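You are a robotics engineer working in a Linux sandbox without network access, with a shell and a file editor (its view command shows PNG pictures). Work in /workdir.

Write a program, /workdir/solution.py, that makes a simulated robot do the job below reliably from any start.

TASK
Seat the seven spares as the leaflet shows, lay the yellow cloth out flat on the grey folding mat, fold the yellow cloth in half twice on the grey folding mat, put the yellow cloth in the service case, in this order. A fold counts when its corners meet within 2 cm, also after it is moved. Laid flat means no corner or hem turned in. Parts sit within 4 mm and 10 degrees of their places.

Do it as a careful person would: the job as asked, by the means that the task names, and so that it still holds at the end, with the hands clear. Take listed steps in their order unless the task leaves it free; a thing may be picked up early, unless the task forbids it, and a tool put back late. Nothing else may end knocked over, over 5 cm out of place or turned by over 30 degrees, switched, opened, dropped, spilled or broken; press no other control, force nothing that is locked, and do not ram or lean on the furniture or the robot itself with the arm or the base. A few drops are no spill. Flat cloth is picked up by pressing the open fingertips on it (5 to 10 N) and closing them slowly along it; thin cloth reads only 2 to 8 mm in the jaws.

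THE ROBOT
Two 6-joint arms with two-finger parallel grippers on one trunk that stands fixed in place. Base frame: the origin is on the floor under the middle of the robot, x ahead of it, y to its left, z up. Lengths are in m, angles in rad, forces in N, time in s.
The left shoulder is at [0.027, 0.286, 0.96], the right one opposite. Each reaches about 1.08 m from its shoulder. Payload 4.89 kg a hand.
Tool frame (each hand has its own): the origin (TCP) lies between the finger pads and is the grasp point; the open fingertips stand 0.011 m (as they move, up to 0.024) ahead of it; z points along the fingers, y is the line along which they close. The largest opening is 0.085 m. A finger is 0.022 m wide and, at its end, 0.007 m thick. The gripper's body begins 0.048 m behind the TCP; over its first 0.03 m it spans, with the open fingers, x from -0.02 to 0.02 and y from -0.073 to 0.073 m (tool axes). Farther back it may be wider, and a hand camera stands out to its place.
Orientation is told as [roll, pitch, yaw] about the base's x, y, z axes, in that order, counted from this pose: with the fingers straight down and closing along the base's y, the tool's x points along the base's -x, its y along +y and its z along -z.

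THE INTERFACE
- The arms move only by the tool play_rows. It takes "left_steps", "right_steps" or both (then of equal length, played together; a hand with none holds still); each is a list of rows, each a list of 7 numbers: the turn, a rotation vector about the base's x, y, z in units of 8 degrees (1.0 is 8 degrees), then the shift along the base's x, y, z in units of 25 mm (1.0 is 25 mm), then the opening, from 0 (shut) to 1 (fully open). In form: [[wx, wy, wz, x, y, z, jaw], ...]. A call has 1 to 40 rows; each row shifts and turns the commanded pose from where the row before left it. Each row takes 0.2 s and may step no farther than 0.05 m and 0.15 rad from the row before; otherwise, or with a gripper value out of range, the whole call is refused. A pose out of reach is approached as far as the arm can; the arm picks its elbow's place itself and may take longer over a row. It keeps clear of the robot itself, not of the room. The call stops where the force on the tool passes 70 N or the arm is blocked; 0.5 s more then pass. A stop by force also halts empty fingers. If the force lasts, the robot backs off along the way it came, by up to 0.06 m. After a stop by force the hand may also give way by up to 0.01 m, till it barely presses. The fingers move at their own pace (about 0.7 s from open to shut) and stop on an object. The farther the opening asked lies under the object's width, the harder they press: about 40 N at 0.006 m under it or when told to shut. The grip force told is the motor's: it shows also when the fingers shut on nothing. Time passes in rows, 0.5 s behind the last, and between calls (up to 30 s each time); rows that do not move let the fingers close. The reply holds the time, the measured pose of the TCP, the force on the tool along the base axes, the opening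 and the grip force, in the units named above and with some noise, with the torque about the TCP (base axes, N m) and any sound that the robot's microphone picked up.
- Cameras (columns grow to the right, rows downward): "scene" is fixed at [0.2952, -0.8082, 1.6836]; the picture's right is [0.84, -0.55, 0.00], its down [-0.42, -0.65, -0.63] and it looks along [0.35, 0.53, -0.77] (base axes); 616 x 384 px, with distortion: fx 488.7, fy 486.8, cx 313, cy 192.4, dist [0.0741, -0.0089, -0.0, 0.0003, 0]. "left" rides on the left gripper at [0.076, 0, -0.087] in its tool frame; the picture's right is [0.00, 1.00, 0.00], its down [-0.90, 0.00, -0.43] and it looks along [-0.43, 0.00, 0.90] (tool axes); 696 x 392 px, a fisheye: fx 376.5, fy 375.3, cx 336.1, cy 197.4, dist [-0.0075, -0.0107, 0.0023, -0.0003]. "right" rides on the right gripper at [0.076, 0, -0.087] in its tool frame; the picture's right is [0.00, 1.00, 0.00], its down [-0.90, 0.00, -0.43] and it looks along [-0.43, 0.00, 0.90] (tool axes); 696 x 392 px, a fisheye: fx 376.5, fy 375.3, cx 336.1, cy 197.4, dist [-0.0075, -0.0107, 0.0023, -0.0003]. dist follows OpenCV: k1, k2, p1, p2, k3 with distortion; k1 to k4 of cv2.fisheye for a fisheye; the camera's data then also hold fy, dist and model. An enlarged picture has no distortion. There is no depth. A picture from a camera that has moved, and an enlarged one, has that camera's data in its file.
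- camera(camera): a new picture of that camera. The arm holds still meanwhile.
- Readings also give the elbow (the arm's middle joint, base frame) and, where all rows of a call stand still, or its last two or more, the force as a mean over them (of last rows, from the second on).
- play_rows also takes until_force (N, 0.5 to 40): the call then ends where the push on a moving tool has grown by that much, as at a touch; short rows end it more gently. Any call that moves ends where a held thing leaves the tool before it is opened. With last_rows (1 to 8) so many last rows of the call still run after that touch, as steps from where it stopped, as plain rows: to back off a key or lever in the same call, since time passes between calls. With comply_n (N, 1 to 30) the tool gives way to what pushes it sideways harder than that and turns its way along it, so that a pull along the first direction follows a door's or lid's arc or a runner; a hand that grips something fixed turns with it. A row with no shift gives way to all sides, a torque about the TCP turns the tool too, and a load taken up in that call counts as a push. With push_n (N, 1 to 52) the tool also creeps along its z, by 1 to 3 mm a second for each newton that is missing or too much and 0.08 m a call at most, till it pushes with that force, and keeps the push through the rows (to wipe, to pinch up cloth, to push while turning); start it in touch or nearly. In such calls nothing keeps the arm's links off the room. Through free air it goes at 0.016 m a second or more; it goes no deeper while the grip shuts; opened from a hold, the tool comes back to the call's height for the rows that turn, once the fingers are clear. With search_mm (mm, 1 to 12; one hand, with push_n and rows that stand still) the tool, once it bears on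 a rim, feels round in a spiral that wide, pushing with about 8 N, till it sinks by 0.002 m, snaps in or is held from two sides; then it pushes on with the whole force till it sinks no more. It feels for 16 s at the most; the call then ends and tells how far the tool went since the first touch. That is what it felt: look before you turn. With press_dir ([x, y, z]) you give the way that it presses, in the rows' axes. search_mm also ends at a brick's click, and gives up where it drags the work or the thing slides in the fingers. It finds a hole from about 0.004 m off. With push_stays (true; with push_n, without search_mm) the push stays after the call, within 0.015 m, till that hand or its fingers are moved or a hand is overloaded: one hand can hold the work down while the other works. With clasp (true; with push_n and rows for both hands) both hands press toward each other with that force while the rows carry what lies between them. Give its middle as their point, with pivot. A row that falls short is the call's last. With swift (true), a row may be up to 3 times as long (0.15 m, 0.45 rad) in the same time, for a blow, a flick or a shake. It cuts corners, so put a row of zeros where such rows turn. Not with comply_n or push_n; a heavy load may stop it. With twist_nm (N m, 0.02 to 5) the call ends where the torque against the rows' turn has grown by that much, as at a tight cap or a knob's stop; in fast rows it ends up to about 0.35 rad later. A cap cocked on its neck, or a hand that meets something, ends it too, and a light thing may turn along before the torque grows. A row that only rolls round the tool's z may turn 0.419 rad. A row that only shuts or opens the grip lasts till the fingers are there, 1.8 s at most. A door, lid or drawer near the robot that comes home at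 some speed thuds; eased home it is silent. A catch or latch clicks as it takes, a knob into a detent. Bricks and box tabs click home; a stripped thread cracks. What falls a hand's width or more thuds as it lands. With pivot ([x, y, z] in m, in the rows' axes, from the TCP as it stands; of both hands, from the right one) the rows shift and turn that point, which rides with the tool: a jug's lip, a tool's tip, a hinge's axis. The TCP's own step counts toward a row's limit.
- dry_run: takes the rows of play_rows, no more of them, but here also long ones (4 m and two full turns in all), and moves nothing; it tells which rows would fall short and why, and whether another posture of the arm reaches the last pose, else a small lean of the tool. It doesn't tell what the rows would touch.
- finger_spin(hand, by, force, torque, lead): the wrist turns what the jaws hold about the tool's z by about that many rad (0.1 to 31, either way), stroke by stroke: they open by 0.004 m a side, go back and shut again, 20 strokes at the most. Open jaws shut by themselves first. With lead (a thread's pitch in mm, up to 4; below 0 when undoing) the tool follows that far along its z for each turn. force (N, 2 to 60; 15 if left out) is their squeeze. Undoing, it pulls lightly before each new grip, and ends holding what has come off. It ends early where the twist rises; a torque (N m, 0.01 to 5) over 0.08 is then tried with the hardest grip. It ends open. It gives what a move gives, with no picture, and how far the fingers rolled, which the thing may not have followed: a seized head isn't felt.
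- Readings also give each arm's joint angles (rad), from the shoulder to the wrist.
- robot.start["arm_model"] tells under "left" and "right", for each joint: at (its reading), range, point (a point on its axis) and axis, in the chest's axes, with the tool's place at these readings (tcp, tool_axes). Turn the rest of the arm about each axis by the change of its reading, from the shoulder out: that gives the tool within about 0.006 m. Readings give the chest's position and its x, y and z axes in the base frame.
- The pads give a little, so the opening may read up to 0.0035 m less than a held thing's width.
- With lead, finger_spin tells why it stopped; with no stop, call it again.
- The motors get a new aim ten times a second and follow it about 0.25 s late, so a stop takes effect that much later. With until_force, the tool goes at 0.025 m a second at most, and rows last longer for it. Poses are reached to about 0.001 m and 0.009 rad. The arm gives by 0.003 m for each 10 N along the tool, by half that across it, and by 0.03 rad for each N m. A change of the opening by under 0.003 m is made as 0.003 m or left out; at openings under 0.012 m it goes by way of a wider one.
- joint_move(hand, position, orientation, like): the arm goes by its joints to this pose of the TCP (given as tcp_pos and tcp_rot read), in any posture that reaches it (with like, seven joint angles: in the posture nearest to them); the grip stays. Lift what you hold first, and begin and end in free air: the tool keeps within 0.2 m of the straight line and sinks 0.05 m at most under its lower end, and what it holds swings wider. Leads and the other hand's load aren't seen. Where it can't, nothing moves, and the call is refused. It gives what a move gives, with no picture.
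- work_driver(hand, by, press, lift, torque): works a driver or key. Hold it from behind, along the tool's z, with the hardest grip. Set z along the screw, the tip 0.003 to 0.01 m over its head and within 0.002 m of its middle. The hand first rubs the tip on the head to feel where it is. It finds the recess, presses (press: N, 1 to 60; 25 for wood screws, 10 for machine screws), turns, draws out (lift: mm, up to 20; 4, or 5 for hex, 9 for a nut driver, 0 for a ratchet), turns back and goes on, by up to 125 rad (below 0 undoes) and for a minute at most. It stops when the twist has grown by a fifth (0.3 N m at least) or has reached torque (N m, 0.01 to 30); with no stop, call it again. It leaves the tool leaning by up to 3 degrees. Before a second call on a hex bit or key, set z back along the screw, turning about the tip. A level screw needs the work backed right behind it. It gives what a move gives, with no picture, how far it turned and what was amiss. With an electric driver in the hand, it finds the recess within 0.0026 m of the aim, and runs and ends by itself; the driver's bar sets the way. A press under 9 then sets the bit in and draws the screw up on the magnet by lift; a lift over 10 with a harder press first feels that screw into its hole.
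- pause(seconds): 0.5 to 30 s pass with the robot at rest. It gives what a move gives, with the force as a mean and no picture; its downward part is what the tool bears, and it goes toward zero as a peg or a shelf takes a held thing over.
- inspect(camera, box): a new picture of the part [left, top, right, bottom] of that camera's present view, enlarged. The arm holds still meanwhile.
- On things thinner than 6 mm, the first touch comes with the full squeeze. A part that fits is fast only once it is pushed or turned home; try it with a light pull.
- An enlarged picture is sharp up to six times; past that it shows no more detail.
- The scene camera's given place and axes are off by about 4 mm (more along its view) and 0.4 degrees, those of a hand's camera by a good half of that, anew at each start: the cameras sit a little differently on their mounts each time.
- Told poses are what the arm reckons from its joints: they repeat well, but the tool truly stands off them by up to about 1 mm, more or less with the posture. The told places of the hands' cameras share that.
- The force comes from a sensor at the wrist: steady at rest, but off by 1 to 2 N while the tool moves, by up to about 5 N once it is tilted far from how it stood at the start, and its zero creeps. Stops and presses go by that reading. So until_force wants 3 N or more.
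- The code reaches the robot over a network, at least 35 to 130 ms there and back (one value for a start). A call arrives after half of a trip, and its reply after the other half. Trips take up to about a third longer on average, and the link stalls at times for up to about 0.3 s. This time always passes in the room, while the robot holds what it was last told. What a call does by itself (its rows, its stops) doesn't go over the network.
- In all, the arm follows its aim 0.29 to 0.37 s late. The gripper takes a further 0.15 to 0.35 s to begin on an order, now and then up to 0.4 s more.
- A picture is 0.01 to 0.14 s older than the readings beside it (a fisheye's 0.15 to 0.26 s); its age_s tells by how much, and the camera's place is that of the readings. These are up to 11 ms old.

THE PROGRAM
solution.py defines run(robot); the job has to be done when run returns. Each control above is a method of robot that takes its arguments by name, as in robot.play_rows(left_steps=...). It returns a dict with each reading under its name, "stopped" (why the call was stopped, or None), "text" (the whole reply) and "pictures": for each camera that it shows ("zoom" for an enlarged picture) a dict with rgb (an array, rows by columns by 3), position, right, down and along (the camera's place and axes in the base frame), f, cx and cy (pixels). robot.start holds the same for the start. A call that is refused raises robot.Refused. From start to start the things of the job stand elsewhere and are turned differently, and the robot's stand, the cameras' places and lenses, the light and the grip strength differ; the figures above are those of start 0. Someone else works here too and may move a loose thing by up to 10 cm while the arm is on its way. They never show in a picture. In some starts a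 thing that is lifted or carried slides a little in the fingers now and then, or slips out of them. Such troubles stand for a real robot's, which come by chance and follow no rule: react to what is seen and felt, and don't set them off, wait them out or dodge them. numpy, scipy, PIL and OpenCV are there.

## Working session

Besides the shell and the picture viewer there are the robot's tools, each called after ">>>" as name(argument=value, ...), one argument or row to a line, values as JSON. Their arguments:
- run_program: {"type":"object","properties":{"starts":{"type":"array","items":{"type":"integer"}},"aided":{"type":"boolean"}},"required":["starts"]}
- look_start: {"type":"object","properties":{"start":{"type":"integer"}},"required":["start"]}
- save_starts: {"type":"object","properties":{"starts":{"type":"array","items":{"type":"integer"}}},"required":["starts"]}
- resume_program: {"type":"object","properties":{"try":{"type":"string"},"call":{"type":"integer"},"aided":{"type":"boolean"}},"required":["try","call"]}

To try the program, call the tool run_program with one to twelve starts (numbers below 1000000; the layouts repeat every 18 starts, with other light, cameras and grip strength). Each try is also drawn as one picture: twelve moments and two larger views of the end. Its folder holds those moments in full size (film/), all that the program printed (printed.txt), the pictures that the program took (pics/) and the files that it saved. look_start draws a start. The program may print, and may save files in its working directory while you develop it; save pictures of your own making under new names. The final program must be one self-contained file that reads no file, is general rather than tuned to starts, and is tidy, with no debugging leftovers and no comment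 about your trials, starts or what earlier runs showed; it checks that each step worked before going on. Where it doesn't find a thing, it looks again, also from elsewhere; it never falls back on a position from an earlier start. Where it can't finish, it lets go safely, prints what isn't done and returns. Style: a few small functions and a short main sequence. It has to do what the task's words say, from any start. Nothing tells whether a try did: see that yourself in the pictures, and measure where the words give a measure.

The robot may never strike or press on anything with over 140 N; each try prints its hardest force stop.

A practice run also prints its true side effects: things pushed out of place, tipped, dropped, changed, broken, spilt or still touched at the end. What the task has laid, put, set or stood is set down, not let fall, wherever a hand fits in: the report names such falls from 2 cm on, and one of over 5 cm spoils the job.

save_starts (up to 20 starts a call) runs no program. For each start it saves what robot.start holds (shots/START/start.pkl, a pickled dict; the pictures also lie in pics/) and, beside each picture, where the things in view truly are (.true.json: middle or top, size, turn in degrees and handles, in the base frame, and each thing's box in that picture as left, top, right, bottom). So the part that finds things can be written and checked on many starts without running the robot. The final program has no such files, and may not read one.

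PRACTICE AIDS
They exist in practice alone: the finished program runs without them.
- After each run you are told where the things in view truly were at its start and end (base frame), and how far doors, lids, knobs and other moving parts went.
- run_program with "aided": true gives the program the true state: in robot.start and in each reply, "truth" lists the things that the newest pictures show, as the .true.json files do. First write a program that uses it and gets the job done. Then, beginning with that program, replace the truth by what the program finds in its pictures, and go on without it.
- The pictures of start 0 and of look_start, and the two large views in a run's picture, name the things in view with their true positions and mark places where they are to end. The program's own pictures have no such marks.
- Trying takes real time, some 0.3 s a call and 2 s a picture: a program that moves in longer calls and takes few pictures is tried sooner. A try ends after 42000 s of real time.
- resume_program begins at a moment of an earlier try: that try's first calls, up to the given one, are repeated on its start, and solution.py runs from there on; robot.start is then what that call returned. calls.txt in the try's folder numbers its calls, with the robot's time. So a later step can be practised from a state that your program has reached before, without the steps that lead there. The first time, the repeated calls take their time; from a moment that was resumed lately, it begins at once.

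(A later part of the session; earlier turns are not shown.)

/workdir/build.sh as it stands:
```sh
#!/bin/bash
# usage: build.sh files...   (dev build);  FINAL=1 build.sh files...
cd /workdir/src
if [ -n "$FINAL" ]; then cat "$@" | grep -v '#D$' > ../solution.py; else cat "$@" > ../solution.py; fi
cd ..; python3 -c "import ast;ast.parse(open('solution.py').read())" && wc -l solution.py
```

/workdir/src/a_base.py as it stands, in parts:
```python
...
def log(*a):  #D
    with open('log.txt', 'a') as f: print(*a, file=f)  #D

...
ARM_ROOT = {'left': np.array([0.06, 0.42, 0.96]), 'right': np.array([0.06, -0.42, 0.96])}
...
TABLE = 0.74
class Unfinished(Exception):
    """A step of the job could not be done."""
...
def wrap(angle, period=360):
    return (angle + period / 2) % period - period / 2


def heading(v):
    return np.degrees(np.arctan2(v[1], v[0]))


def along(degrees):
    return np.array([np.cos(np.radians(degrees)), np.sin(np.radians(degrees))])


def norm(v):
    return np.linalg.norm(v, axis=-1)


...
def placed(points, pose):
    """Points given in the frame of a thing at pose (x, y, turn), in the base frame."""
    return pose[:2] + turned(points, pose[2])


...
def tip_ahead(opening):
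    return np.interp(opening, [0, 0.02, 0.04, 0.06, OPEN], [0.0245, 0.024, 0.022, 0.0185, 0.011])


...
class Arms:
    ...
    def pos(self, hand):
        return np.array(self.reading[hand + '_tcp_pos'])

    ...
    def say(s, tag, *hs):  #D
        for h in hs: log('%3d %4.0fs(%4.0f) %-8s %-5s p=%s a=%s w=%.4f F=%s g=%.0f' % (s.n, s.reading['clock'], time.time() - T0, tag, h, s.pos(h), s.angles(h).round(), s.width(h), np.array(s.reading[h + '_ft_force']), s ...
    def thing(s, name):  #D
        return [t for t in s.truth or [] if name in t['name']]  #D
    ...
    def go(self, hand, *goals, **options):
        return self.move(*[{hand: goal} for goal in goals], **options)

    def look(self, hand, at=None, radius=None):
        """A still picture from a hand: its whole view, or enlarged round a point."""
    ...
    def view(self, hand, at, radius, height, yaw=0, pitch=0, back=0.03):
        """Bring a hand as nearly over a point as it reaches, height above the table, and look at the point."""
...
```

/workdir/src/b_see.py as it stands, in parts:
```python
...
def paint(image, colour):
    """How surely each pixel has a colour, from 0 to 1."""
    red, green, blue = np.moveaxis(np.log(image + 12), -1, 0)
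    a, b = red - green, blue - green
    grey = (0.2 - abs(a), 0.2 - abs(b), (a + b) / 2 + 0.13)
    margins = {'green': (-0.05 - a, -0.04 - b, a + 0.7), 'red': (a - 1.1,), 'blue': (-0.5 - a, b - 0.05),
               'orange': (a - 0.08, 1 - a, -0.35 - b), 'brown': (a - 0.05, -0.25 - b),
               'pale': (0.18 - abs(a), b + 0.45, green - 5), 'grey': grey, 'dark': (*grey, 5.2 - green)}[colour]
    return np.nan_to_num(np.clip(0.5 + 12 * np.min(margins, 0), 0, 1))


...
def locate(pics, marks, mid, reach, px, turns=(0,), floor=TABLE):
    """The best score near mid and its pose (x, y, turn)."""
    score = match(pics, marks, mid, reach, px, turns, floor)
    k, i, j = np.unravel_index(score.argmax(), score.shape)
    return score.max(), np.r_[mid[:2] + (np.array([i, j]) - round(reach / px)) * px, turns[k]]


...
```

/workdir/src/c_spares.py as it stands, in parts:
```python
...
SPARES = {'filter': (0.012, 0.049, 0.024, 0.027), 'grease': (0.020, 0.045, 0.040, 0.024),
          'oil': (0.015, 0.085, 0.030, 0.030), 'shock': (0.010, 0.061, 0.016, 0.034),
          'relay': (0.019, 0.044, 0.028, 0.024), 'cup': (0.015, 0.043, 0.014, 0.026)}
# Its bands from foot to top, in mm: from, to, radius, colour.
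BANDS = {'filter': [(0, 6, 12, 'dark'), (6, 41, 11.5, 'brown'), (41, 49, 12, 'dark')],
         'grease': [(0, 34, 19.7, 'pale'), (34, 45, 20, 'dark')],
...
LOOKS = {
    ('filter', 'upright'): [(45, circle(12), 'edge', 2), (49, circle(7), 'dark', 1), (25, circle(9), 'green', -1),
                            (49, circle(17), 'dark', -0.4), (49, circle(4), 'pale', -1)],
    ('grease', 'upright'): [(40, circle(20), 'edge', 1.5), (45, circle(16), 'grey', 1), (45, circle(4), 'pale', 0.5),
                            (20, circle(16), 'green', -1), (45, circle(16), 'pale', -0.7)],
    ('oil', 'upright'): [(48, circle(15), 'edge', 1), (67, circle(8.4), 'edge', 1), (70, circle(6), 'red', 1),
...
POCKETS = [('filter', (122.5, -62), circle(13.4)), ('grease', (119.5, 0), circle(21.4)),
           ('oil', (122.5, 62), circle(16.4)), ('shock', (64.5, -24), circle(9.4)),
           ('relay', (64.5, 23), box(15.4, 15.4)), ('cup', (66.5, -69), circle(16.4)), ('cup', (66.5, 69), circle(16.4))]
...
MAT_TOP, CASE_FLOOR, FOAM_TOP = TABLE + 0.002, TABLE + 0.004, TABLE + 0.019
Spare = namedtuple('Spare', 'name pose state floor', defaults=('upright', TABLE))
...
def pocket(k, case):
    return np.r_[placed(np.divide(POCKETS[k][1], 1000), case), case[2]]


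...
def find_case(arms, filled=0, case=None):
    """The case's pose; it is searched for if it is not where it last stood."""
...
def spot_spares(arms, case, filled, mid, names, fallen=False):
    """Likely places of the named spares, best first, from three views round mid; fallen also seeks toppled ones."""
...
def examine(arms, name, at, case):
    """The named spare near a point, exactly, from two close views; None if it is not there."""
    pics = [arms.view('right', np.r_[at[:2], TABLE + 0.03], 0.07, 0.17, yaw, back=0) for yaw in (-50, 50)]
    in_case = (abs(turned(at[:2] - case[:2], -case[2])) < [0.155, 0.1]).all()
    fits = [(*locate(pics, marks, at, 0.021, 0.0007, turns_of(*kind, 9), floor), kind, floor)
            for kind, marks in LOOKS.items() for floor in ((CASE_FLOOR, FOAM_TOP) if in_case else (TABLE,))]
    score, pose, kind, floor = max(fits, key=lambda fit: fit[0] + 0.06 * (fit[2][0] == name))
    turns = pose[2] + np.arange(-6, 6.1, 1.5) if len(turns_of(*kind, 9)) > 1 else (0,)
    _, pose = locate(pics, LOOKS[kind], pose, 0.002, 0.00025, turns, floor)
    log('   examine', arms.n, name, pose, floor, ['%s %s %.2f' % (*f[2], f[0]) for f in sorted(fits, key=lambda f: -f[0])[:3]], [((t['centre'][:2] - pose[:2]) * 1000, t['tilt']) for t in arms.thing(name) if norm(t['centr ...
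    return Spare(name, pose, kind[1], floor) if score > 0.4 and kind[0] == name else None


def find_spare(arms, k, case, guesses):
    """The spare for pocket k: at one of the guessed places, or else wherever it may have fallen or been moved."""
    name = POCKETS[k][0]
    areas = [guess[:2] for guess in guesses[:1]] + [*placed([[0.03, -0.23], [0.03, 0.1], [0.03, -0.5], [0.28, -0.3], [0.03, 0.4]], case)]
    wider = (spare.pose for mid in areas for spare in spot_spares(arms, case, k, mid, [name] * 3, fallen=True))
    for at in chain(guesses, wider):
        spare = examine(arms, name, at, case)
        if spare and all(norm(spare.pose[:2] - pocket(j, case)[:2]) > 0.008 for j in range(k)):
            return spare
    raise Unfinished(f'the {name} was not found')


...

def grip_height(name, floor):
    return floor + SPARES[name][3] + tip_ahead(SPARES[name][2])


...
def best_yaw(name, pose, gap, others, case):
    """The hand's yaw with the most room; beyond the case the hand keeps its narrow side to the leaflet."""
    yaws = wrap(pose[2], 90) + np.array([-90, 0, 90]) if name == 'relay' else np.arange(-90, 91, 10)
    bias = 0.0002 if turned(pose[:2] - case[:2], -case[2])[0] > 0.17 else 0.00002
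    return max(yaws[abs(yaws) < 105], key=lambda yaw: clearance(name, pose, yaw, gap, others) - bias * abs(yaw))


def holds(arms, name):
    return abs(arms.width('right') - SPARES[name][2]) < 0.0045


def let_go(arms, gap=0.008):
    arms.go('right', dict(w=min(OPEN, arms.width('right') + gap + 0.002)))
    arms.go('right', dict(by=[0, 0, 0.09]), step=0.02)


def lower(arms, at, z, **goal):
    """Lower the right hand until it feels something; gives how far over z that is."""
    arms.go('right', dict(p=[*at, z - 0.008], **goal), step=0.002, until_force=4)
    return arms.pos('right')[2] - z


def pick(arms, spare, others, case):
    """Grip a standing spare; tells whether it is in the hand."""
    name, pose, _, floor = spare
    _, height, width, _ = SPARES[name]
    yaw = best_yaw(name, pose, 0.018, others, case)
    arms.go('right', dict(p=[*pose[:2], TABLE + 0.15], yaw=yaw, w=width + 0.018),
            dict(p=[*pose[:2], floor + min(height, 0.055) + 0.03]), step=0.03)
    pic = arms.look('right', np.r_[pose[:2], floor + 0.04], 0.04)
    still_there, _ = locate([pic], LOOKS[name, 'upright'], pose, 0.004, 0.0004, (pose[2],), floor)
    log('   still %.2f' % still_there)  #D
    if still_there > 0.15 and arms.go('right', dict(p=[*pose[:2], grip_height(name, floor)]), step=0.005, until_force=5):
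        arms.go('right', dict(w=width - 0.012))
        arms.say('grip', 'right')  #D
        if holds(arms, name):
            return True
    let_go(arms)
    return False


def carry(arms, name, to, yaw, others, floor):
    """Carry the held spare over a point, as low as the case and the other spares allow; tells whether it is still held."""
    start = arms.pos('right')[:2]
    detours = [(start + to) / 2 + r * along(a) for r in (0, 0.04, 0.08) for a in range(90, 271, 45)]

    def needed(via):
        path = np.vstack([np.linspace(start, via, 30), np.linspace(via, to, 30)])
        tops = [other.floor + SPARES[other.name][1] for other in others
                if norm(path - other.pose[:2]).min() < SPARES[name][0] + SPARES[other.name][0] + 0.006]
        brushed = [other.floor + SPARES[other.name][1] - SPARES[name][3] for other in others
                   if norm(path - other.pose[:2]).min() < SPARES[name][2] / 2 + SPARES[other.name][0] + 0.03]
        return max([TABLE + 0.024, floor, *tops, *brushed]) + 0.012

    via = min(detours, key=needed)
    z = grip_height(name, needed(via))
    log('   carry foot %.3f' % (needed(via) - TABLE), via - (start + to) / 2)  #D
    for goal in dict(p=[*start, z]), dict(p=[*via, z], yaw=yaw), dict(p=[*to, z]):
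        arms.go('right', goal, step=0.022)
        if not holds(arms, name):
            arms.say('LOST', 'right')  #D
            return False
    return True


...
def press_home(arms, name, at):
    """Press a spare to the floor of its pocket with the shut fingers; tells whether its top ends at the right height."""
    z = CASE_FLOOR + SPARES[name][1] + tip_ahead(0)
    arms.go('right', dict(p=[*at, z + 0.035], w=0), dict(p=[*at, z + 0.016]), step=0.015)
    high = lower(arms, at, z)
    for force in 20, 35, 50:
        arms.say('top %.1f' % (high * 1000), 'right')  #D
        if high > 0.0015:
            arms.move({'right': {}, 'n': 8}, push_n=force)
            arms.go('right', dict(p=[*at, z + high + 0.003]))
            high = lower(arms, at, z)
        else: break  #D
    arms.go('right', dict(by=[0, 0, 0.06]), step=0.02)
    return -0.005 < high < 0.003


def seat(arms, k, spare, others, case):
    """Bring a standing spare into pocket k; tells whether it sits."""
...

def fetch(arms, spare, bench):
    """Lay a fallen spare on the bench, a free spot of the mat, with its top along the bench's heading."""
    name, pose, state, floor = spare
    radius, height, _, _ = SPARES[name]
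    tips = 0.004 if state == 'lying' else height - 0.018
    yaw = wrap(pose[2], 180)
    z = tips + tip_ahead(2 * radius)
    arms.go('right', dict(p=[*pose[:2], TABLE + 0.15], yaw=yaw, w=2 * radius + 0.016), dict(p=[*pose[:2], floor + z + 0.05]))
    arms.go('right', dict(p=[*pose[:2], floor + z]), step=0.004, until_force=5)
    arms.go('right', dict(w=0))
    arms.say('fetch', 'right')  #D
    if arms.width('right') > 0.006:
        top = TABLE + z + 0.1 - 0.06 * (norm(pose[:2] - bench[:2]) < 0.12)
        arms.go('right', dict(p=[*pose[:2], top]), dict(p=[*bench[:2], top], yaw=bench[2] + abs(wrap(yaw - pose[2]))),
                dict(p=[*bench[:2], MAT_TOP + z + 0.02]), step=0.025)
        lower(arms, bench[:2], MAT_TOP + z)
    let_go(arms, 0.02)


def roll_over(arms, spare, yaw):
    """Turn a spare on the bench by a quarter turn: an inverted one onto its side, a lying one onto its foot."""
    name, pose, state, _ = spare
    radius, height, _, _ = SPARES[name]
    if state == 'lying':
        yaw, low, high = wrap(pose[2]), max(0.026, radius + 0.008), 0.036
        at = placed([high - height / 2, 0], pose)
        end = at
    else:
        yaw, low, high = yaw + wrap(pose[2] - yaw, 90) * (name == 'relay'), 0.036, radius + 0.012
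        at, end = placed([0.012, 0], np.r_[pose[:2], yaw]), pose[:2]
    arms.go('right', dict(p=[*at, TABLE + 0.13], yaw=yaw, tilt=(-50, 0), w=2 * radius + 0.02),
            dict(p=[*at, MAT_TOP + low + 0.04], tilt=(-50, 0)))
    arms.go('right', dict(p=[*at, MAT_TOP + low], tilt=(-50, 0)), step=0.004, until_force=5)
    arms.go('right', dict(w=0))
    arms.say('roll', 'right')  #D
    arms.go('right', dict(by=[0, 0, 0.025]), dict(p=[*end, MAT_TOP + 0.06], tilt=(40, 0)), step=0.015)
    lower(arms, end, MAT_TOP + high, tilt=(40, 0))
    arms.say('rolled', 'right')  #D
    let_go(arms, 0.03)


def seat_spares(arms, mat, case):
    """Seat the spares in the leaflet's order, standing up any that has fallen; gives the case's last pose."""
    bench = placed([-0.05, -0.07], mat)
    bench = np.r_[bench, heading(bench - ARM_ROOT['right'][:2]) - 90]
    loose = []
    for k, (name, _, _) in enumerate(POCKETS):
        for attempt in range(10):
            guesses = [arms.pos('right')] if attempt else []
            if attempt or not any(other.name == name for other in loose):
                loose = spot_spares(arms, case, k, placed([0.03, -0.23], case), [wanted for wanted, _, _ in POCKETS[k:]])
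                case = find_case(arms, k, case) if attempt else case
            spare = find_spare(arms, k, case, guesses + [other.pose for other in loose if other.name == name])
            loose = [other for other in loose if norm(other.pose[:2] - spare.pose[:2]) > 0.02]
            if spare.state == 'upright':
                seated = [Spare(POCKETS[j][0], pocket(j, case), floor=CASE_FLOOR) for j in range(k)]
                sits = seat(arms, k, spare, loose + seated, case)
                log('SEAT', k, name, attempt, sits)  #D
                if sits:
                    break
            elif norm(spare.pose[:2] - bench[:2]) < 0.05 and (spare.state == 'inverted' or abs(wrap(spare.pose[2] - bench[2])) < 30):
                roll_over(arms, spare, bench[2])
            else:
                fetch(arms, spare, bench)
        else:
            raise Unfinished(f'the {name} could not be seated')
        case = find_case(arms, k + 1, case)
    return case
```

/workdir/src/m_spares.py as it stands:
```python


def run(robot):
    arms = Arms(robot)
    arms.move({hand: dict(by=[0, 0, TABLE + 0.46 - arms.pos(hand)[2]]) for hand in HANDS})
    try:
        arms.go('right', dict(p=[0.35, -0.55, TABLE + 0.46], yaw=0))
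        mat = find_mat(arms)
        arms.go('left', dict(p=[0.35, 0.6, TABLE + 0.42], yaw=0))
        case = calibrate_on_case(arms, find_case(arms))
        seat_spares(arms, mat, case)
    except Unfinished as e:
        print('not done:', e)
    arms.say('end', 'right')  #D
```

```bash
cd /workdir; python3 - <<'E'
t = open('src/b_see.py').read()
t = t.replace("""'brown': (a - 0.05, -0.25 - b),
""", """'brown': (a - 0.05, -0.25 - b),
               'amber': (a - 0.05, 0.6 - a, -0.85 - b),
""")
open('src/b_see.py', 'w').write(t)
t = open('src/c_spares.py').read()
t = t.replace("'filter': [(0, 6, 12, 'dark'), (6, 41, 11.5, 'brown'), (41, 49, 12, 'dark')]", "'filter': [(0, 8, 12, 'dark'), (8, 41, 11.5, 'amber'), (41, 49, 12, 'dark')]")
t = t.replace("fit[0] + 0.06 * (fit[2][0] == name)", "fit[0] + 0.1 * (fit[2][0] == name)")
t = t.replace('''def find_spare(arms, k, case, guesses):
    """The spare for pocket k: at one of the guessed places, or else wherever it may have fallen or been moved."""''',
'''def find_spare(arms, k, case, guesses, missed):
    """The spare for pocket k, at a guessed place or wherever it has got to; missed lists where a grip found nothing."""''')
t = t.replace("[name] * 3, fallen=True", "[name] * 4, fallen=True")
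t = t.replace('''    for at in chain(guesses, wider):
        spare = examine(arms, name, at, case)
        if spare and all(norm(spare.pose[:2] - pocket(j, case)[:2]) > 0.008 for j in range(k)):
''', '''    ruled_out = np.reshape([pocket(j, case) for j in range(k)] + missed, (-1, 3))[:, :2]
    for at in chain(guesses, wider):
        spare = all(norm(ruled_out - at[:2]) > 0.008) and examine(arms, name, at, case)
        if spare and all(norm(ruled_out - spare.pose[:2]) > 0.008):
''')
a = t.index('def pick('); b = t.index('def carry(')
t = t[:a] + '''def pick(arms, spare, others, case):
    """Grip a standing spare, looking at it again on the way down; tells whether it is in the hand."""
    name, pose, _, floor = spare
    _, height, width, _ = SPARES[name]
    yaw = best_yaw(name, pose, 0.018, others, case)
    for z, ahead in (TABLE + 0.15, 0.035), (floor + min(height, 0.055) + 0.03, 0):
        arms.go('right', dict(p=[*pose[:2] + ahead * along(yaw), TABLE + 0.15], yaw=yaw, w=width + 0.018),
                dict(p=[*pose[:2] + ahead * along(yaw), z]), step=0.03)
        pic = arms.look('right', np.r_[pose[:2], floor + 0.04], 0.04)
        score, seen = locate([pic], LOOKS[name, 'upright'], pose, 0.004, 0.00025, (pose[2],), floor)
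        log('   still %.2f' % score, (seen - pose)[:2] * 1000, [(t['centre'][:2] - seen[:2]) * 1000 for t in arms.thing(name) if norm(t['centre'][:2] - seen[:2]) < 0.02])  #D
        if score < 0.15:
            return False
        pose = seen if ahead and score > 0.4 else pose
    if arms.go('right', dict(p=[*pose[:2], grip_height(name, floor)]), step=0.005, until_force=5):
        arms.go('right', dict(w=width - 0.012))
        arms.say('grip', 'right')  #D
        if holds(arms, name):
            return True
    let_go(arms)
    return False


''' + t[b:]
t = t.replace("""        arms.go('right', goal, step=0.022)
""", """        arms.go('right', goal, step=0.022)
        if DROP and name not in DROP and np.random.default_rng(arms.n).random() < (0.4 if 'yaw' in goal or goal['p'][0] == start[0] else 1):  #D
            DROP.append(name); arms.go('right', dict(by=[0, 0, 0.03], tilt=(25, 10))); arms.go('right', dict(w=0.07)); arms.go('right', dict(by=[0, 0, 0.02], tilt=(0, 0)))  #D
""")
t = t.replace("def grip_height(", "DROP = []  #D\ndef grip_height(")
t = t.replace("p=[*at, z - 0.008], **goal", "p=[*at, z - 0.011], **goal").replace("return -0.005 < high < 0.003", "return -0.008 < high < 0.003")
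a = t.index('def fetch(')
t = t[:a] + '''def fetch(arms, spare, bench):
    """Lay a fallen spare on the bench, with its top along the bench's heading; tells whether the grip found it."""
    name, pose, state, floor = spare
    radius, height, _, _ = SPARES[name]
    z = tip_ahead(2 * radius) + (0.004 if state == 'lying' else height - 0.018)
    yaw = wrap(pose[2], 180)
    arms.go('right', dict(p=[*pose[:2], TABLE + 0.15], yaw=yaw, w=2 * radius + 0.016), dict(p=[*pose[:2], floor + z + 0.05]))
    arms.go('right', dict(p=[*pose[:2], floor + z]), step=0.004, until_force=5)
    z = arms.pos('right')[2] - floor
    arms.go('right', dict(w=0))
    arms.say('fetch', 'right')  #D
    gripped = arms.width('right') > 0.006
    if gripped:
        top = TABLE + z + (0.1 if norm(pose[:2] - bench[:2]) > 0.1 else 0.04)
        arms.go('right', dict(p=[*pose[:2], top]), dict(p=[*bench[:2], top], yaw=bench[2] + abs(wrap(yaw - pose[2]))),
                dict(p=[*bench[:2], MAT_TOP + z + 0.02]), step=0.025)
        if arms.width('right') > 0.006:
            lower(arms, bench[:2], MAT_TOP + z)
    let_go(arms, 0.02)
    return gripped


def roll_over(arms, spare, yaw):
    """Turn a spare on the bench by a quarter turn: an inverted one onto its side, a lying one onto its foot."""
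    name, pose, state, _ = spare
    radius, height, _, _ = SPARES[name]
    if state == 'lying':
        yaw, ahead, before, after = wrap(pose[2]), 0.034 - height / 2, max(0.026, radius + 0.008), 0.034
    else:
        ahead, before, after = 0.012, 0.036, radius + 0.012
    at = placed([ahead, 0], np.r_[pose[:2], yaw])
    arms.go('right', dict(p=[*at, TABLE + 0.12], yaw=yaw, w=2 * radius + 0.02), dict(tilt=(-50, 0)),
            dict(p=[*at, MAT_TOP + before + 0.04], tilt=(-50, 0)))
    arms.go('right', dict(p=[*at, MAT_TOP + before], tilt=(-50, 0)), step=0.004, until_force=5)
    arms.go('right', dict(w=0))
    arms.say('roll', 'right')  #D
    arms.go('right', dict(by=[0, 0, 0.025]), dict(p=[*at, MAT_TOP + after + 0.018], tilt=(40, 0)), step=0.015)
    lower(arms, at, MAT_TOP + after, tilt=(40, 0))
    arms.say('rolled', 'right')  #D
    let_go(arms, 0.03)
    arms.go('right', dict(p=[*at, TABLE + 0.15]))


def seat_spares(arms, mat, case):
    """Seat the spares in the leaflet's order; one that has fallen is stood up on the mat. Gives the case's last pose."""
    bench = placed([-0.07, -0.08], mat)
    bench = np.r_[bench, heading(bench - ARM_ROOT['right'][:2]) - 100]
    loose = []
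    for k, (name, _, _) in enumerate(POCKETS):
        guesses, missed = [], []
        for attempt in range(12):
            if not loose or not (guesses or any(other.name == name for other in loose)):
                loose = spot_spares(arms, case, k, placed([0.03, -0.23], case), [wanted for wanted, _, _ in POCKETS[k:]])
            spare = find_spare(arms, k, case, guesses + [other.pose for other in loose if other.name == name], missed[1::2])
            loose = [other for other in loose if norm(other.pose[:2] - spare.pose[:2]) > 0.02]
            askew = abs(wrap(spare.pose[2] - bench[2])) > 15 and (spare.state, name) != ('inverted', 'grease')
            if spare.state == 'upright':
                seated = [Spare(POCKETS[j][0], pocket(j, case), floor=CASE_FLOOR) for j in range(k)]
                sits = seat(arms, k, spare, loose + seated, case)
                log('SEAT', k, name, attempt, sits)  #D
                guesses = [arms.pos('right')]
                case = find_case(arms, k + sits, case)
                if sits:
                    break
                loose = []
                continue
            if norm(spare.pose[:2] - bench[:2]) < 0.04 and not askew:
                roll_over(arms, spare, bench[2])
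            elif not fetch(arms, spare, bench):
                missed.append(spare.pose)
            guesses = [arms.pos('right')]
        else:
            raise Unfinished(f'the {name} could not be seated')
    return case
'''
t = t.replace("""    _, pose = locate(pics, LOOKS[kind], pose, 0.002, 0.00025, turns, floor)
""", """    _, pose = locate(pics, LOOKS[kind], pose, 0.002, 0.00025, turns, floor)
    if kind[1] != 'upright': pickle.dump((pics, name, kind, pose, floor, arms.truth), open('ex_%03d.pkl' % arms.n, 'wb'))  #D
    if kind == ('relay', 'inverted'):
        pose[2] -= 90
""".replace("""    if kind == ('relay', 'inverted'):
        pose[2] -= 90
""", ""))
t = t.replace("askew = abs(wrap(spare.pose[2] - bench[2])) > 15 and (spare.state, name) != ('inverted', 'grease')",
 "askew = abs(wrap(spare.pose[2] - bench[2], 360 if spare.state == 'lying' else 90 if name == 'relay' else 1)) > 15")
open('src/c_spares.py', 'w').write(t)
t = open('src/m_spares.py').read()
t = t.replace("        seat_spares(", """        DROP.append('x')
        f = spot_spares(arms, case, 0, placed([0.03, -0.23], case), ['filter'])[0]
        pickle.dump([arms.view('right', np.r_[f.pose[:2], TABLE + 0.025], 0.04, 0.13, yaw, 25, 0.03) for yaw in (0, 30)], open('side.pkl', 'wb'))
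        seat_spares(""")
open('src/m_drop.py', 'w').write(t)
E
./build.sh a_base.py b_see.py c_spares.py m_drop.py
```

```text
737 solution.py
```

>>> run_program(
  starts=[1,13,25,26],
  aided=true,
)

```text
start 1: the program ran to its end; ended at 568 s after 348 calls; force stops 0; side effects: none; picture: runs/022_start1/film.png
truly, at the start (base frame, m): oil bottle middle [0.94, -0.318, 0.782], turned -106.0 degrees; grease pot middle [0.653, -0.298, 0.762], turned 153.0 degrees; filter cartridge middle [0.619, -0.382, 0.764], turned -80.0 degrees; spare relay middle [0.674, -0.489, 0.762], turned -115.0 degrees; shock absorber middle [0.721, -0.434, 0.77], turned 25.0 degrees; suction cup middle [0.855, -0.425, 0.761], turned -136.0 degrees; suction cup middle [0.769, -0.311, 0.761], turned -42.0 degrees; yellow cloth middle [0.759, 0.424, 0.756], its own corners [[0.757, 0.506, 0.741], [0.727, 0.438, 0.742], [0.779, 0.29, 0.743], [0.815, 0.422, 0.741]], 22% lying open; grey folding mat top [0.788, 0.143, 0.742], turned -90.0 degrees; case top [0.711, -0.15, 0.744], turned -90.0 degrees; service case middle [0.77, -0.15, 0.752], turned -90.0 degrees
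truly, at the end (base frame, m): oil bottle middle [0.94, -0.318, 0.782], turned -106.0 degrees; grease pot middle [0.653, -0.3, 0.762], turned 160.0 degrees; filter cartridge middle [0.671, -0.347, 0.752], turned -56.0 degrees; spare relay middle [0.674, -0.489, 0.762], turned -115.0 degrees; shock absorber middle [0.721, -0.434, 0.77], turned 25.0 degrees; suction cup middle [0.855, -0.425, 0.761], turned -136.0 degrees; suction cup middle [0.769, -0.311, 0.761], turned -42.0 degrees; yellow cloth middle [0.759, 0.424, 0.756], its own corners [[0.757, 0.506, 0.741], [0.727, 0.438, 0.742], [0.779, 0.29, 0.743], [0.815, 0.422, 0.741]], 22% lying open; grey folding mat top [0.788, 0.143, 0.742], turned -90.0 degrees; case top [0.711, -0.151, 0.744], turned -90.0 degrees; service case middle [0.77, -0.151, 0.752], turned -90.0 degrees; leaflet middle [1.109, -0.19, 0.873], turned -98.0 degrees
not done: the filter was not found

start 13: the program ran to its end; ended at 1206 s after 809 calls; force stops 0; side effects: none; picture: runs/022_start13/film.png
truly, at the start (base frame, m): oil bottle middle [0.629, -0.302, 0.782], turned 110.0 degrees; grease pot middle [0.757, -0.445, 0.762], turned -88.0 degrees; filter cartridge middle [0.938, -0.156, 0.764], turned -130.0 degrees; spare relay middle [0.847, -0.306, 0.762], turned -53.0 degrees; shock absorber middle [0.693, -0.402, 0.77], turned -120.0 degrees; suction cup middle [0.921, -0.241, 0.761], turned -131.0 degrees; suction cup middle [0.77, -0.298, 0.761], turned 11.0 degrees; yellow cloth middle [0.667, 0.476, 0.757], its own corners [[0.698, 0.539, 0.741], [0.663, 0.471, 0.741], [0.618, 0.352, 0.748], [0.591, 0.523, 0.741]], 27% lying open; grey folding mat top [0.738, 0.193, 0.742], turned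 -90.0 degrees; case top [0.661, -0.1, 0.744], turned -90.0 degrees; service case middle [0.72, -0.1, 0.752], turned -90.0 degrees
truly, at the end (base frame, m): oil bottle middle [0.841, -0.038, 0.786], turned 136.0 degrees; grease pot middle [0.838, -0.101, 0.766], turned -137.0 degrees; filter cartridge middle [0.842, -0.162, 0.768], turned -119.0 degrees; spare relay middle [0.667, -0.149, 0.758], turned 134.0 degrees; shock absorber middle [0.785, -0.124, 0.774], turned -112.0 degrees; suction cup middle [0.921, -0.241, 0.761], turned -131.0 degrees; suction cup middle [0.77, -0.298, 0.761], turned 11.0 degrees; yellow cloth middle [0.667, 0.476, 0.757], its own corners [[0.698, 0.539, 0.741], [0.663, 0.471, 0.741], [0.618, 0.352, 0.748], [0.591, 0.523, 0.741]], 27% lying open; grey folding mat top [0.738, 0.193, 0.742], turned -90.0 degrees; case top [0.661, -0.1, 0.744], turned -90.0 degrees; leaflet middle [1.143, -0.017, 0.873], turned -81.0 degrees; service case middle [0.72, -0.1, 0.752], turned -90.0 degrees; board programmer guard middle [1.493, 0.0, 0.958], turned to -0.0 degrees (shut 0.0, open 100.0)
truly, parts that move: counting scale platter slides from -2 (shut) to 8 (open) mm: -0 at the start, -0 to -0 on the way, -0 at the end; board programmer guard turns from 0 (shut) to 100 (open) degrees: -0 at the start, -0 to -0 on the way, -0 at the end
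not done: the relay could not be seated

start 25: the program ran to its end; ended at 494 s after 269 calls; force stops 0; side effects: none; picture: runs/022_start25/film.png
truly, at the start (base frame, m): oil bottle middle [0.706, -0.586, 0.782], turned 12.0 degrees; grease pot middle [0.834, -0.428, 0.762], turned 146.0 degrees; filter cartridge middle [0.678, -0.408, 0.764], turned -180.0 degrees; spare relay middle [0.714, -0.457, 0.762], turned 127.0 degrees; shock absorber middle [0.579, -0.393, 0.77], turned -14.0 degrees; suction cup middle [0.63, -0.455, 0.761], turned 70.0 degrees; suction cup middle [0.784, -0.562, 0.761], turned -161.0 degrees; yellow cloth middle [0.682, 0.306, 0.756], its own corners [[0.669, 0.399, 0.741], [0.664, 0.311, 0.741], [0.666, 0.165, 0.743], [0.779, 0.339, 0.741]], 31% lying open; grey folding mat top [0.738, 0.043, 0.742], turned -90.0 degrees; case top [0.661, -0.25, 0.744], turned -90.0 degrees; service case middle [0.72, -0.25, 0.752], turned -90.0 degrees
truly, at the end (base frame, m): oil bottle middle [0.706, -0.586, 0.782], turned 12.0 degrees; grease pot middle [0.834, -0.428, 0.762], turned 146.0 degrees; filter cartridge middle [0.668, -0.038, 0.754], turned -158.0 degrees; spare relay middle [0.714, -0.457, 0.762], turned 127.0 degrees; shock absorber middle [0.579, -0.393, 0.77], turned -14.0 degrees; suction cup middle [0.63, -0.455, 0.761], turned 70.0 degrees; suction cup middle [0.784, -0.562, 0.761], turned -161.0 degrees; yellow cloth middle [0.682, 0.306, 0.756], its own corners [[0.669, 0.399, 0.741], [0.664, 0.311, 0.741], [0.666, 0.165, 0.743], [0.779, 0.339, 0.741]], 31% lying open; grey folding mat top [0.738, 0.043, 0.742], turned -90.0 degrees; case top [0.661, -0.25, 0.744], turned -90.0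 degrees; service case middle [0.72, -0.25, 0.752], turned -90.0 degrees; leaflet middle [1.076, -0.16, 0.873], turned -85.0 degrees
not done: the filter could not be seated

start 26: the program ran to its end; ended at 679 s after 380 calls; force stops 0; side effects: none; picture: runs/022_start26/film.png
truly, at the start (base frame, m): oil bottle middle [0.915, -0.437, 0.782], turned -35.0 degrees; grease pot middle [0.866, -0.615, 0.762], turned 156.0 degrees; filter cartridge middle [0.664, -0.47, 0.764], turned -76.0 degrees; spare relay middle [0.787, -0.508, 0.762], turned 1.0 degrees; shock absorber middle [0.716, -0.5, 0.77], turned 161.0 degrees; suction cup middle [0.672, -0.546, 0.761], turned 86.0 degrees; suction cup middle [0.764, -0.58, 0.761], turned 141.0 degrees; yellow cloth middle [0.816, 0.244, 0.756], its own corners [[0.833, 0.31, 0.741], [0.793, 0.242, 0.742], [0.776, 0.12, 0.749], [0.844, 0.247, 0.774]], 20% lying open; grey folding mat top [0.788, -0.007, 0.742], turned -90.0 degrees; case top [0.711, -0.3, 0.744], turned -90.0 degrees; service case middle [0.77, -0.3, 0.752], turned -90.0 degrees
truly, at the end (base frame, m): oil bottle middle [0.915, -0.437, 0.782], turned -35.0 degrees; grease pot middle [0.711, -0.076, 0.762], turned 17.0 degrees; filter cartridge middle [0.892, -0.362, 0.769], turned 156.0 degrees; spare relay middle [0.787, -0.508, 0.762], turned 1.0 degrees; shock absorber middle [0.716, -0.5, 0.77], turned 161.0 degrees; suction cup middle [0.672, -0.546, 0.761], turned 86.0 degrees; suction cup middle [0.764, -0.58, 0.761], turned 141.0 degrees; yellow cloth middle [0.816, 0.244, 0.756], its own corners [[0.833, 0.31, 0.741], [0.793, 0.242, 0.742], [0.776, 0.12, 0.749], [0.844, 0.247, 0.774]], 20% lying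 open; grey folding mat top [0.788, -0.007, 0.742], turned -90.0 degrees; case top [0.711, -0.3, 0.744], turned -90.0 degrees; service case middle [0.77, -0.3, 0.752], turned -90.0 degrees; leaflet middle [1.098, -0.283, 0.873], turned -93.0 degrees
not done: the grease could not be seated
```

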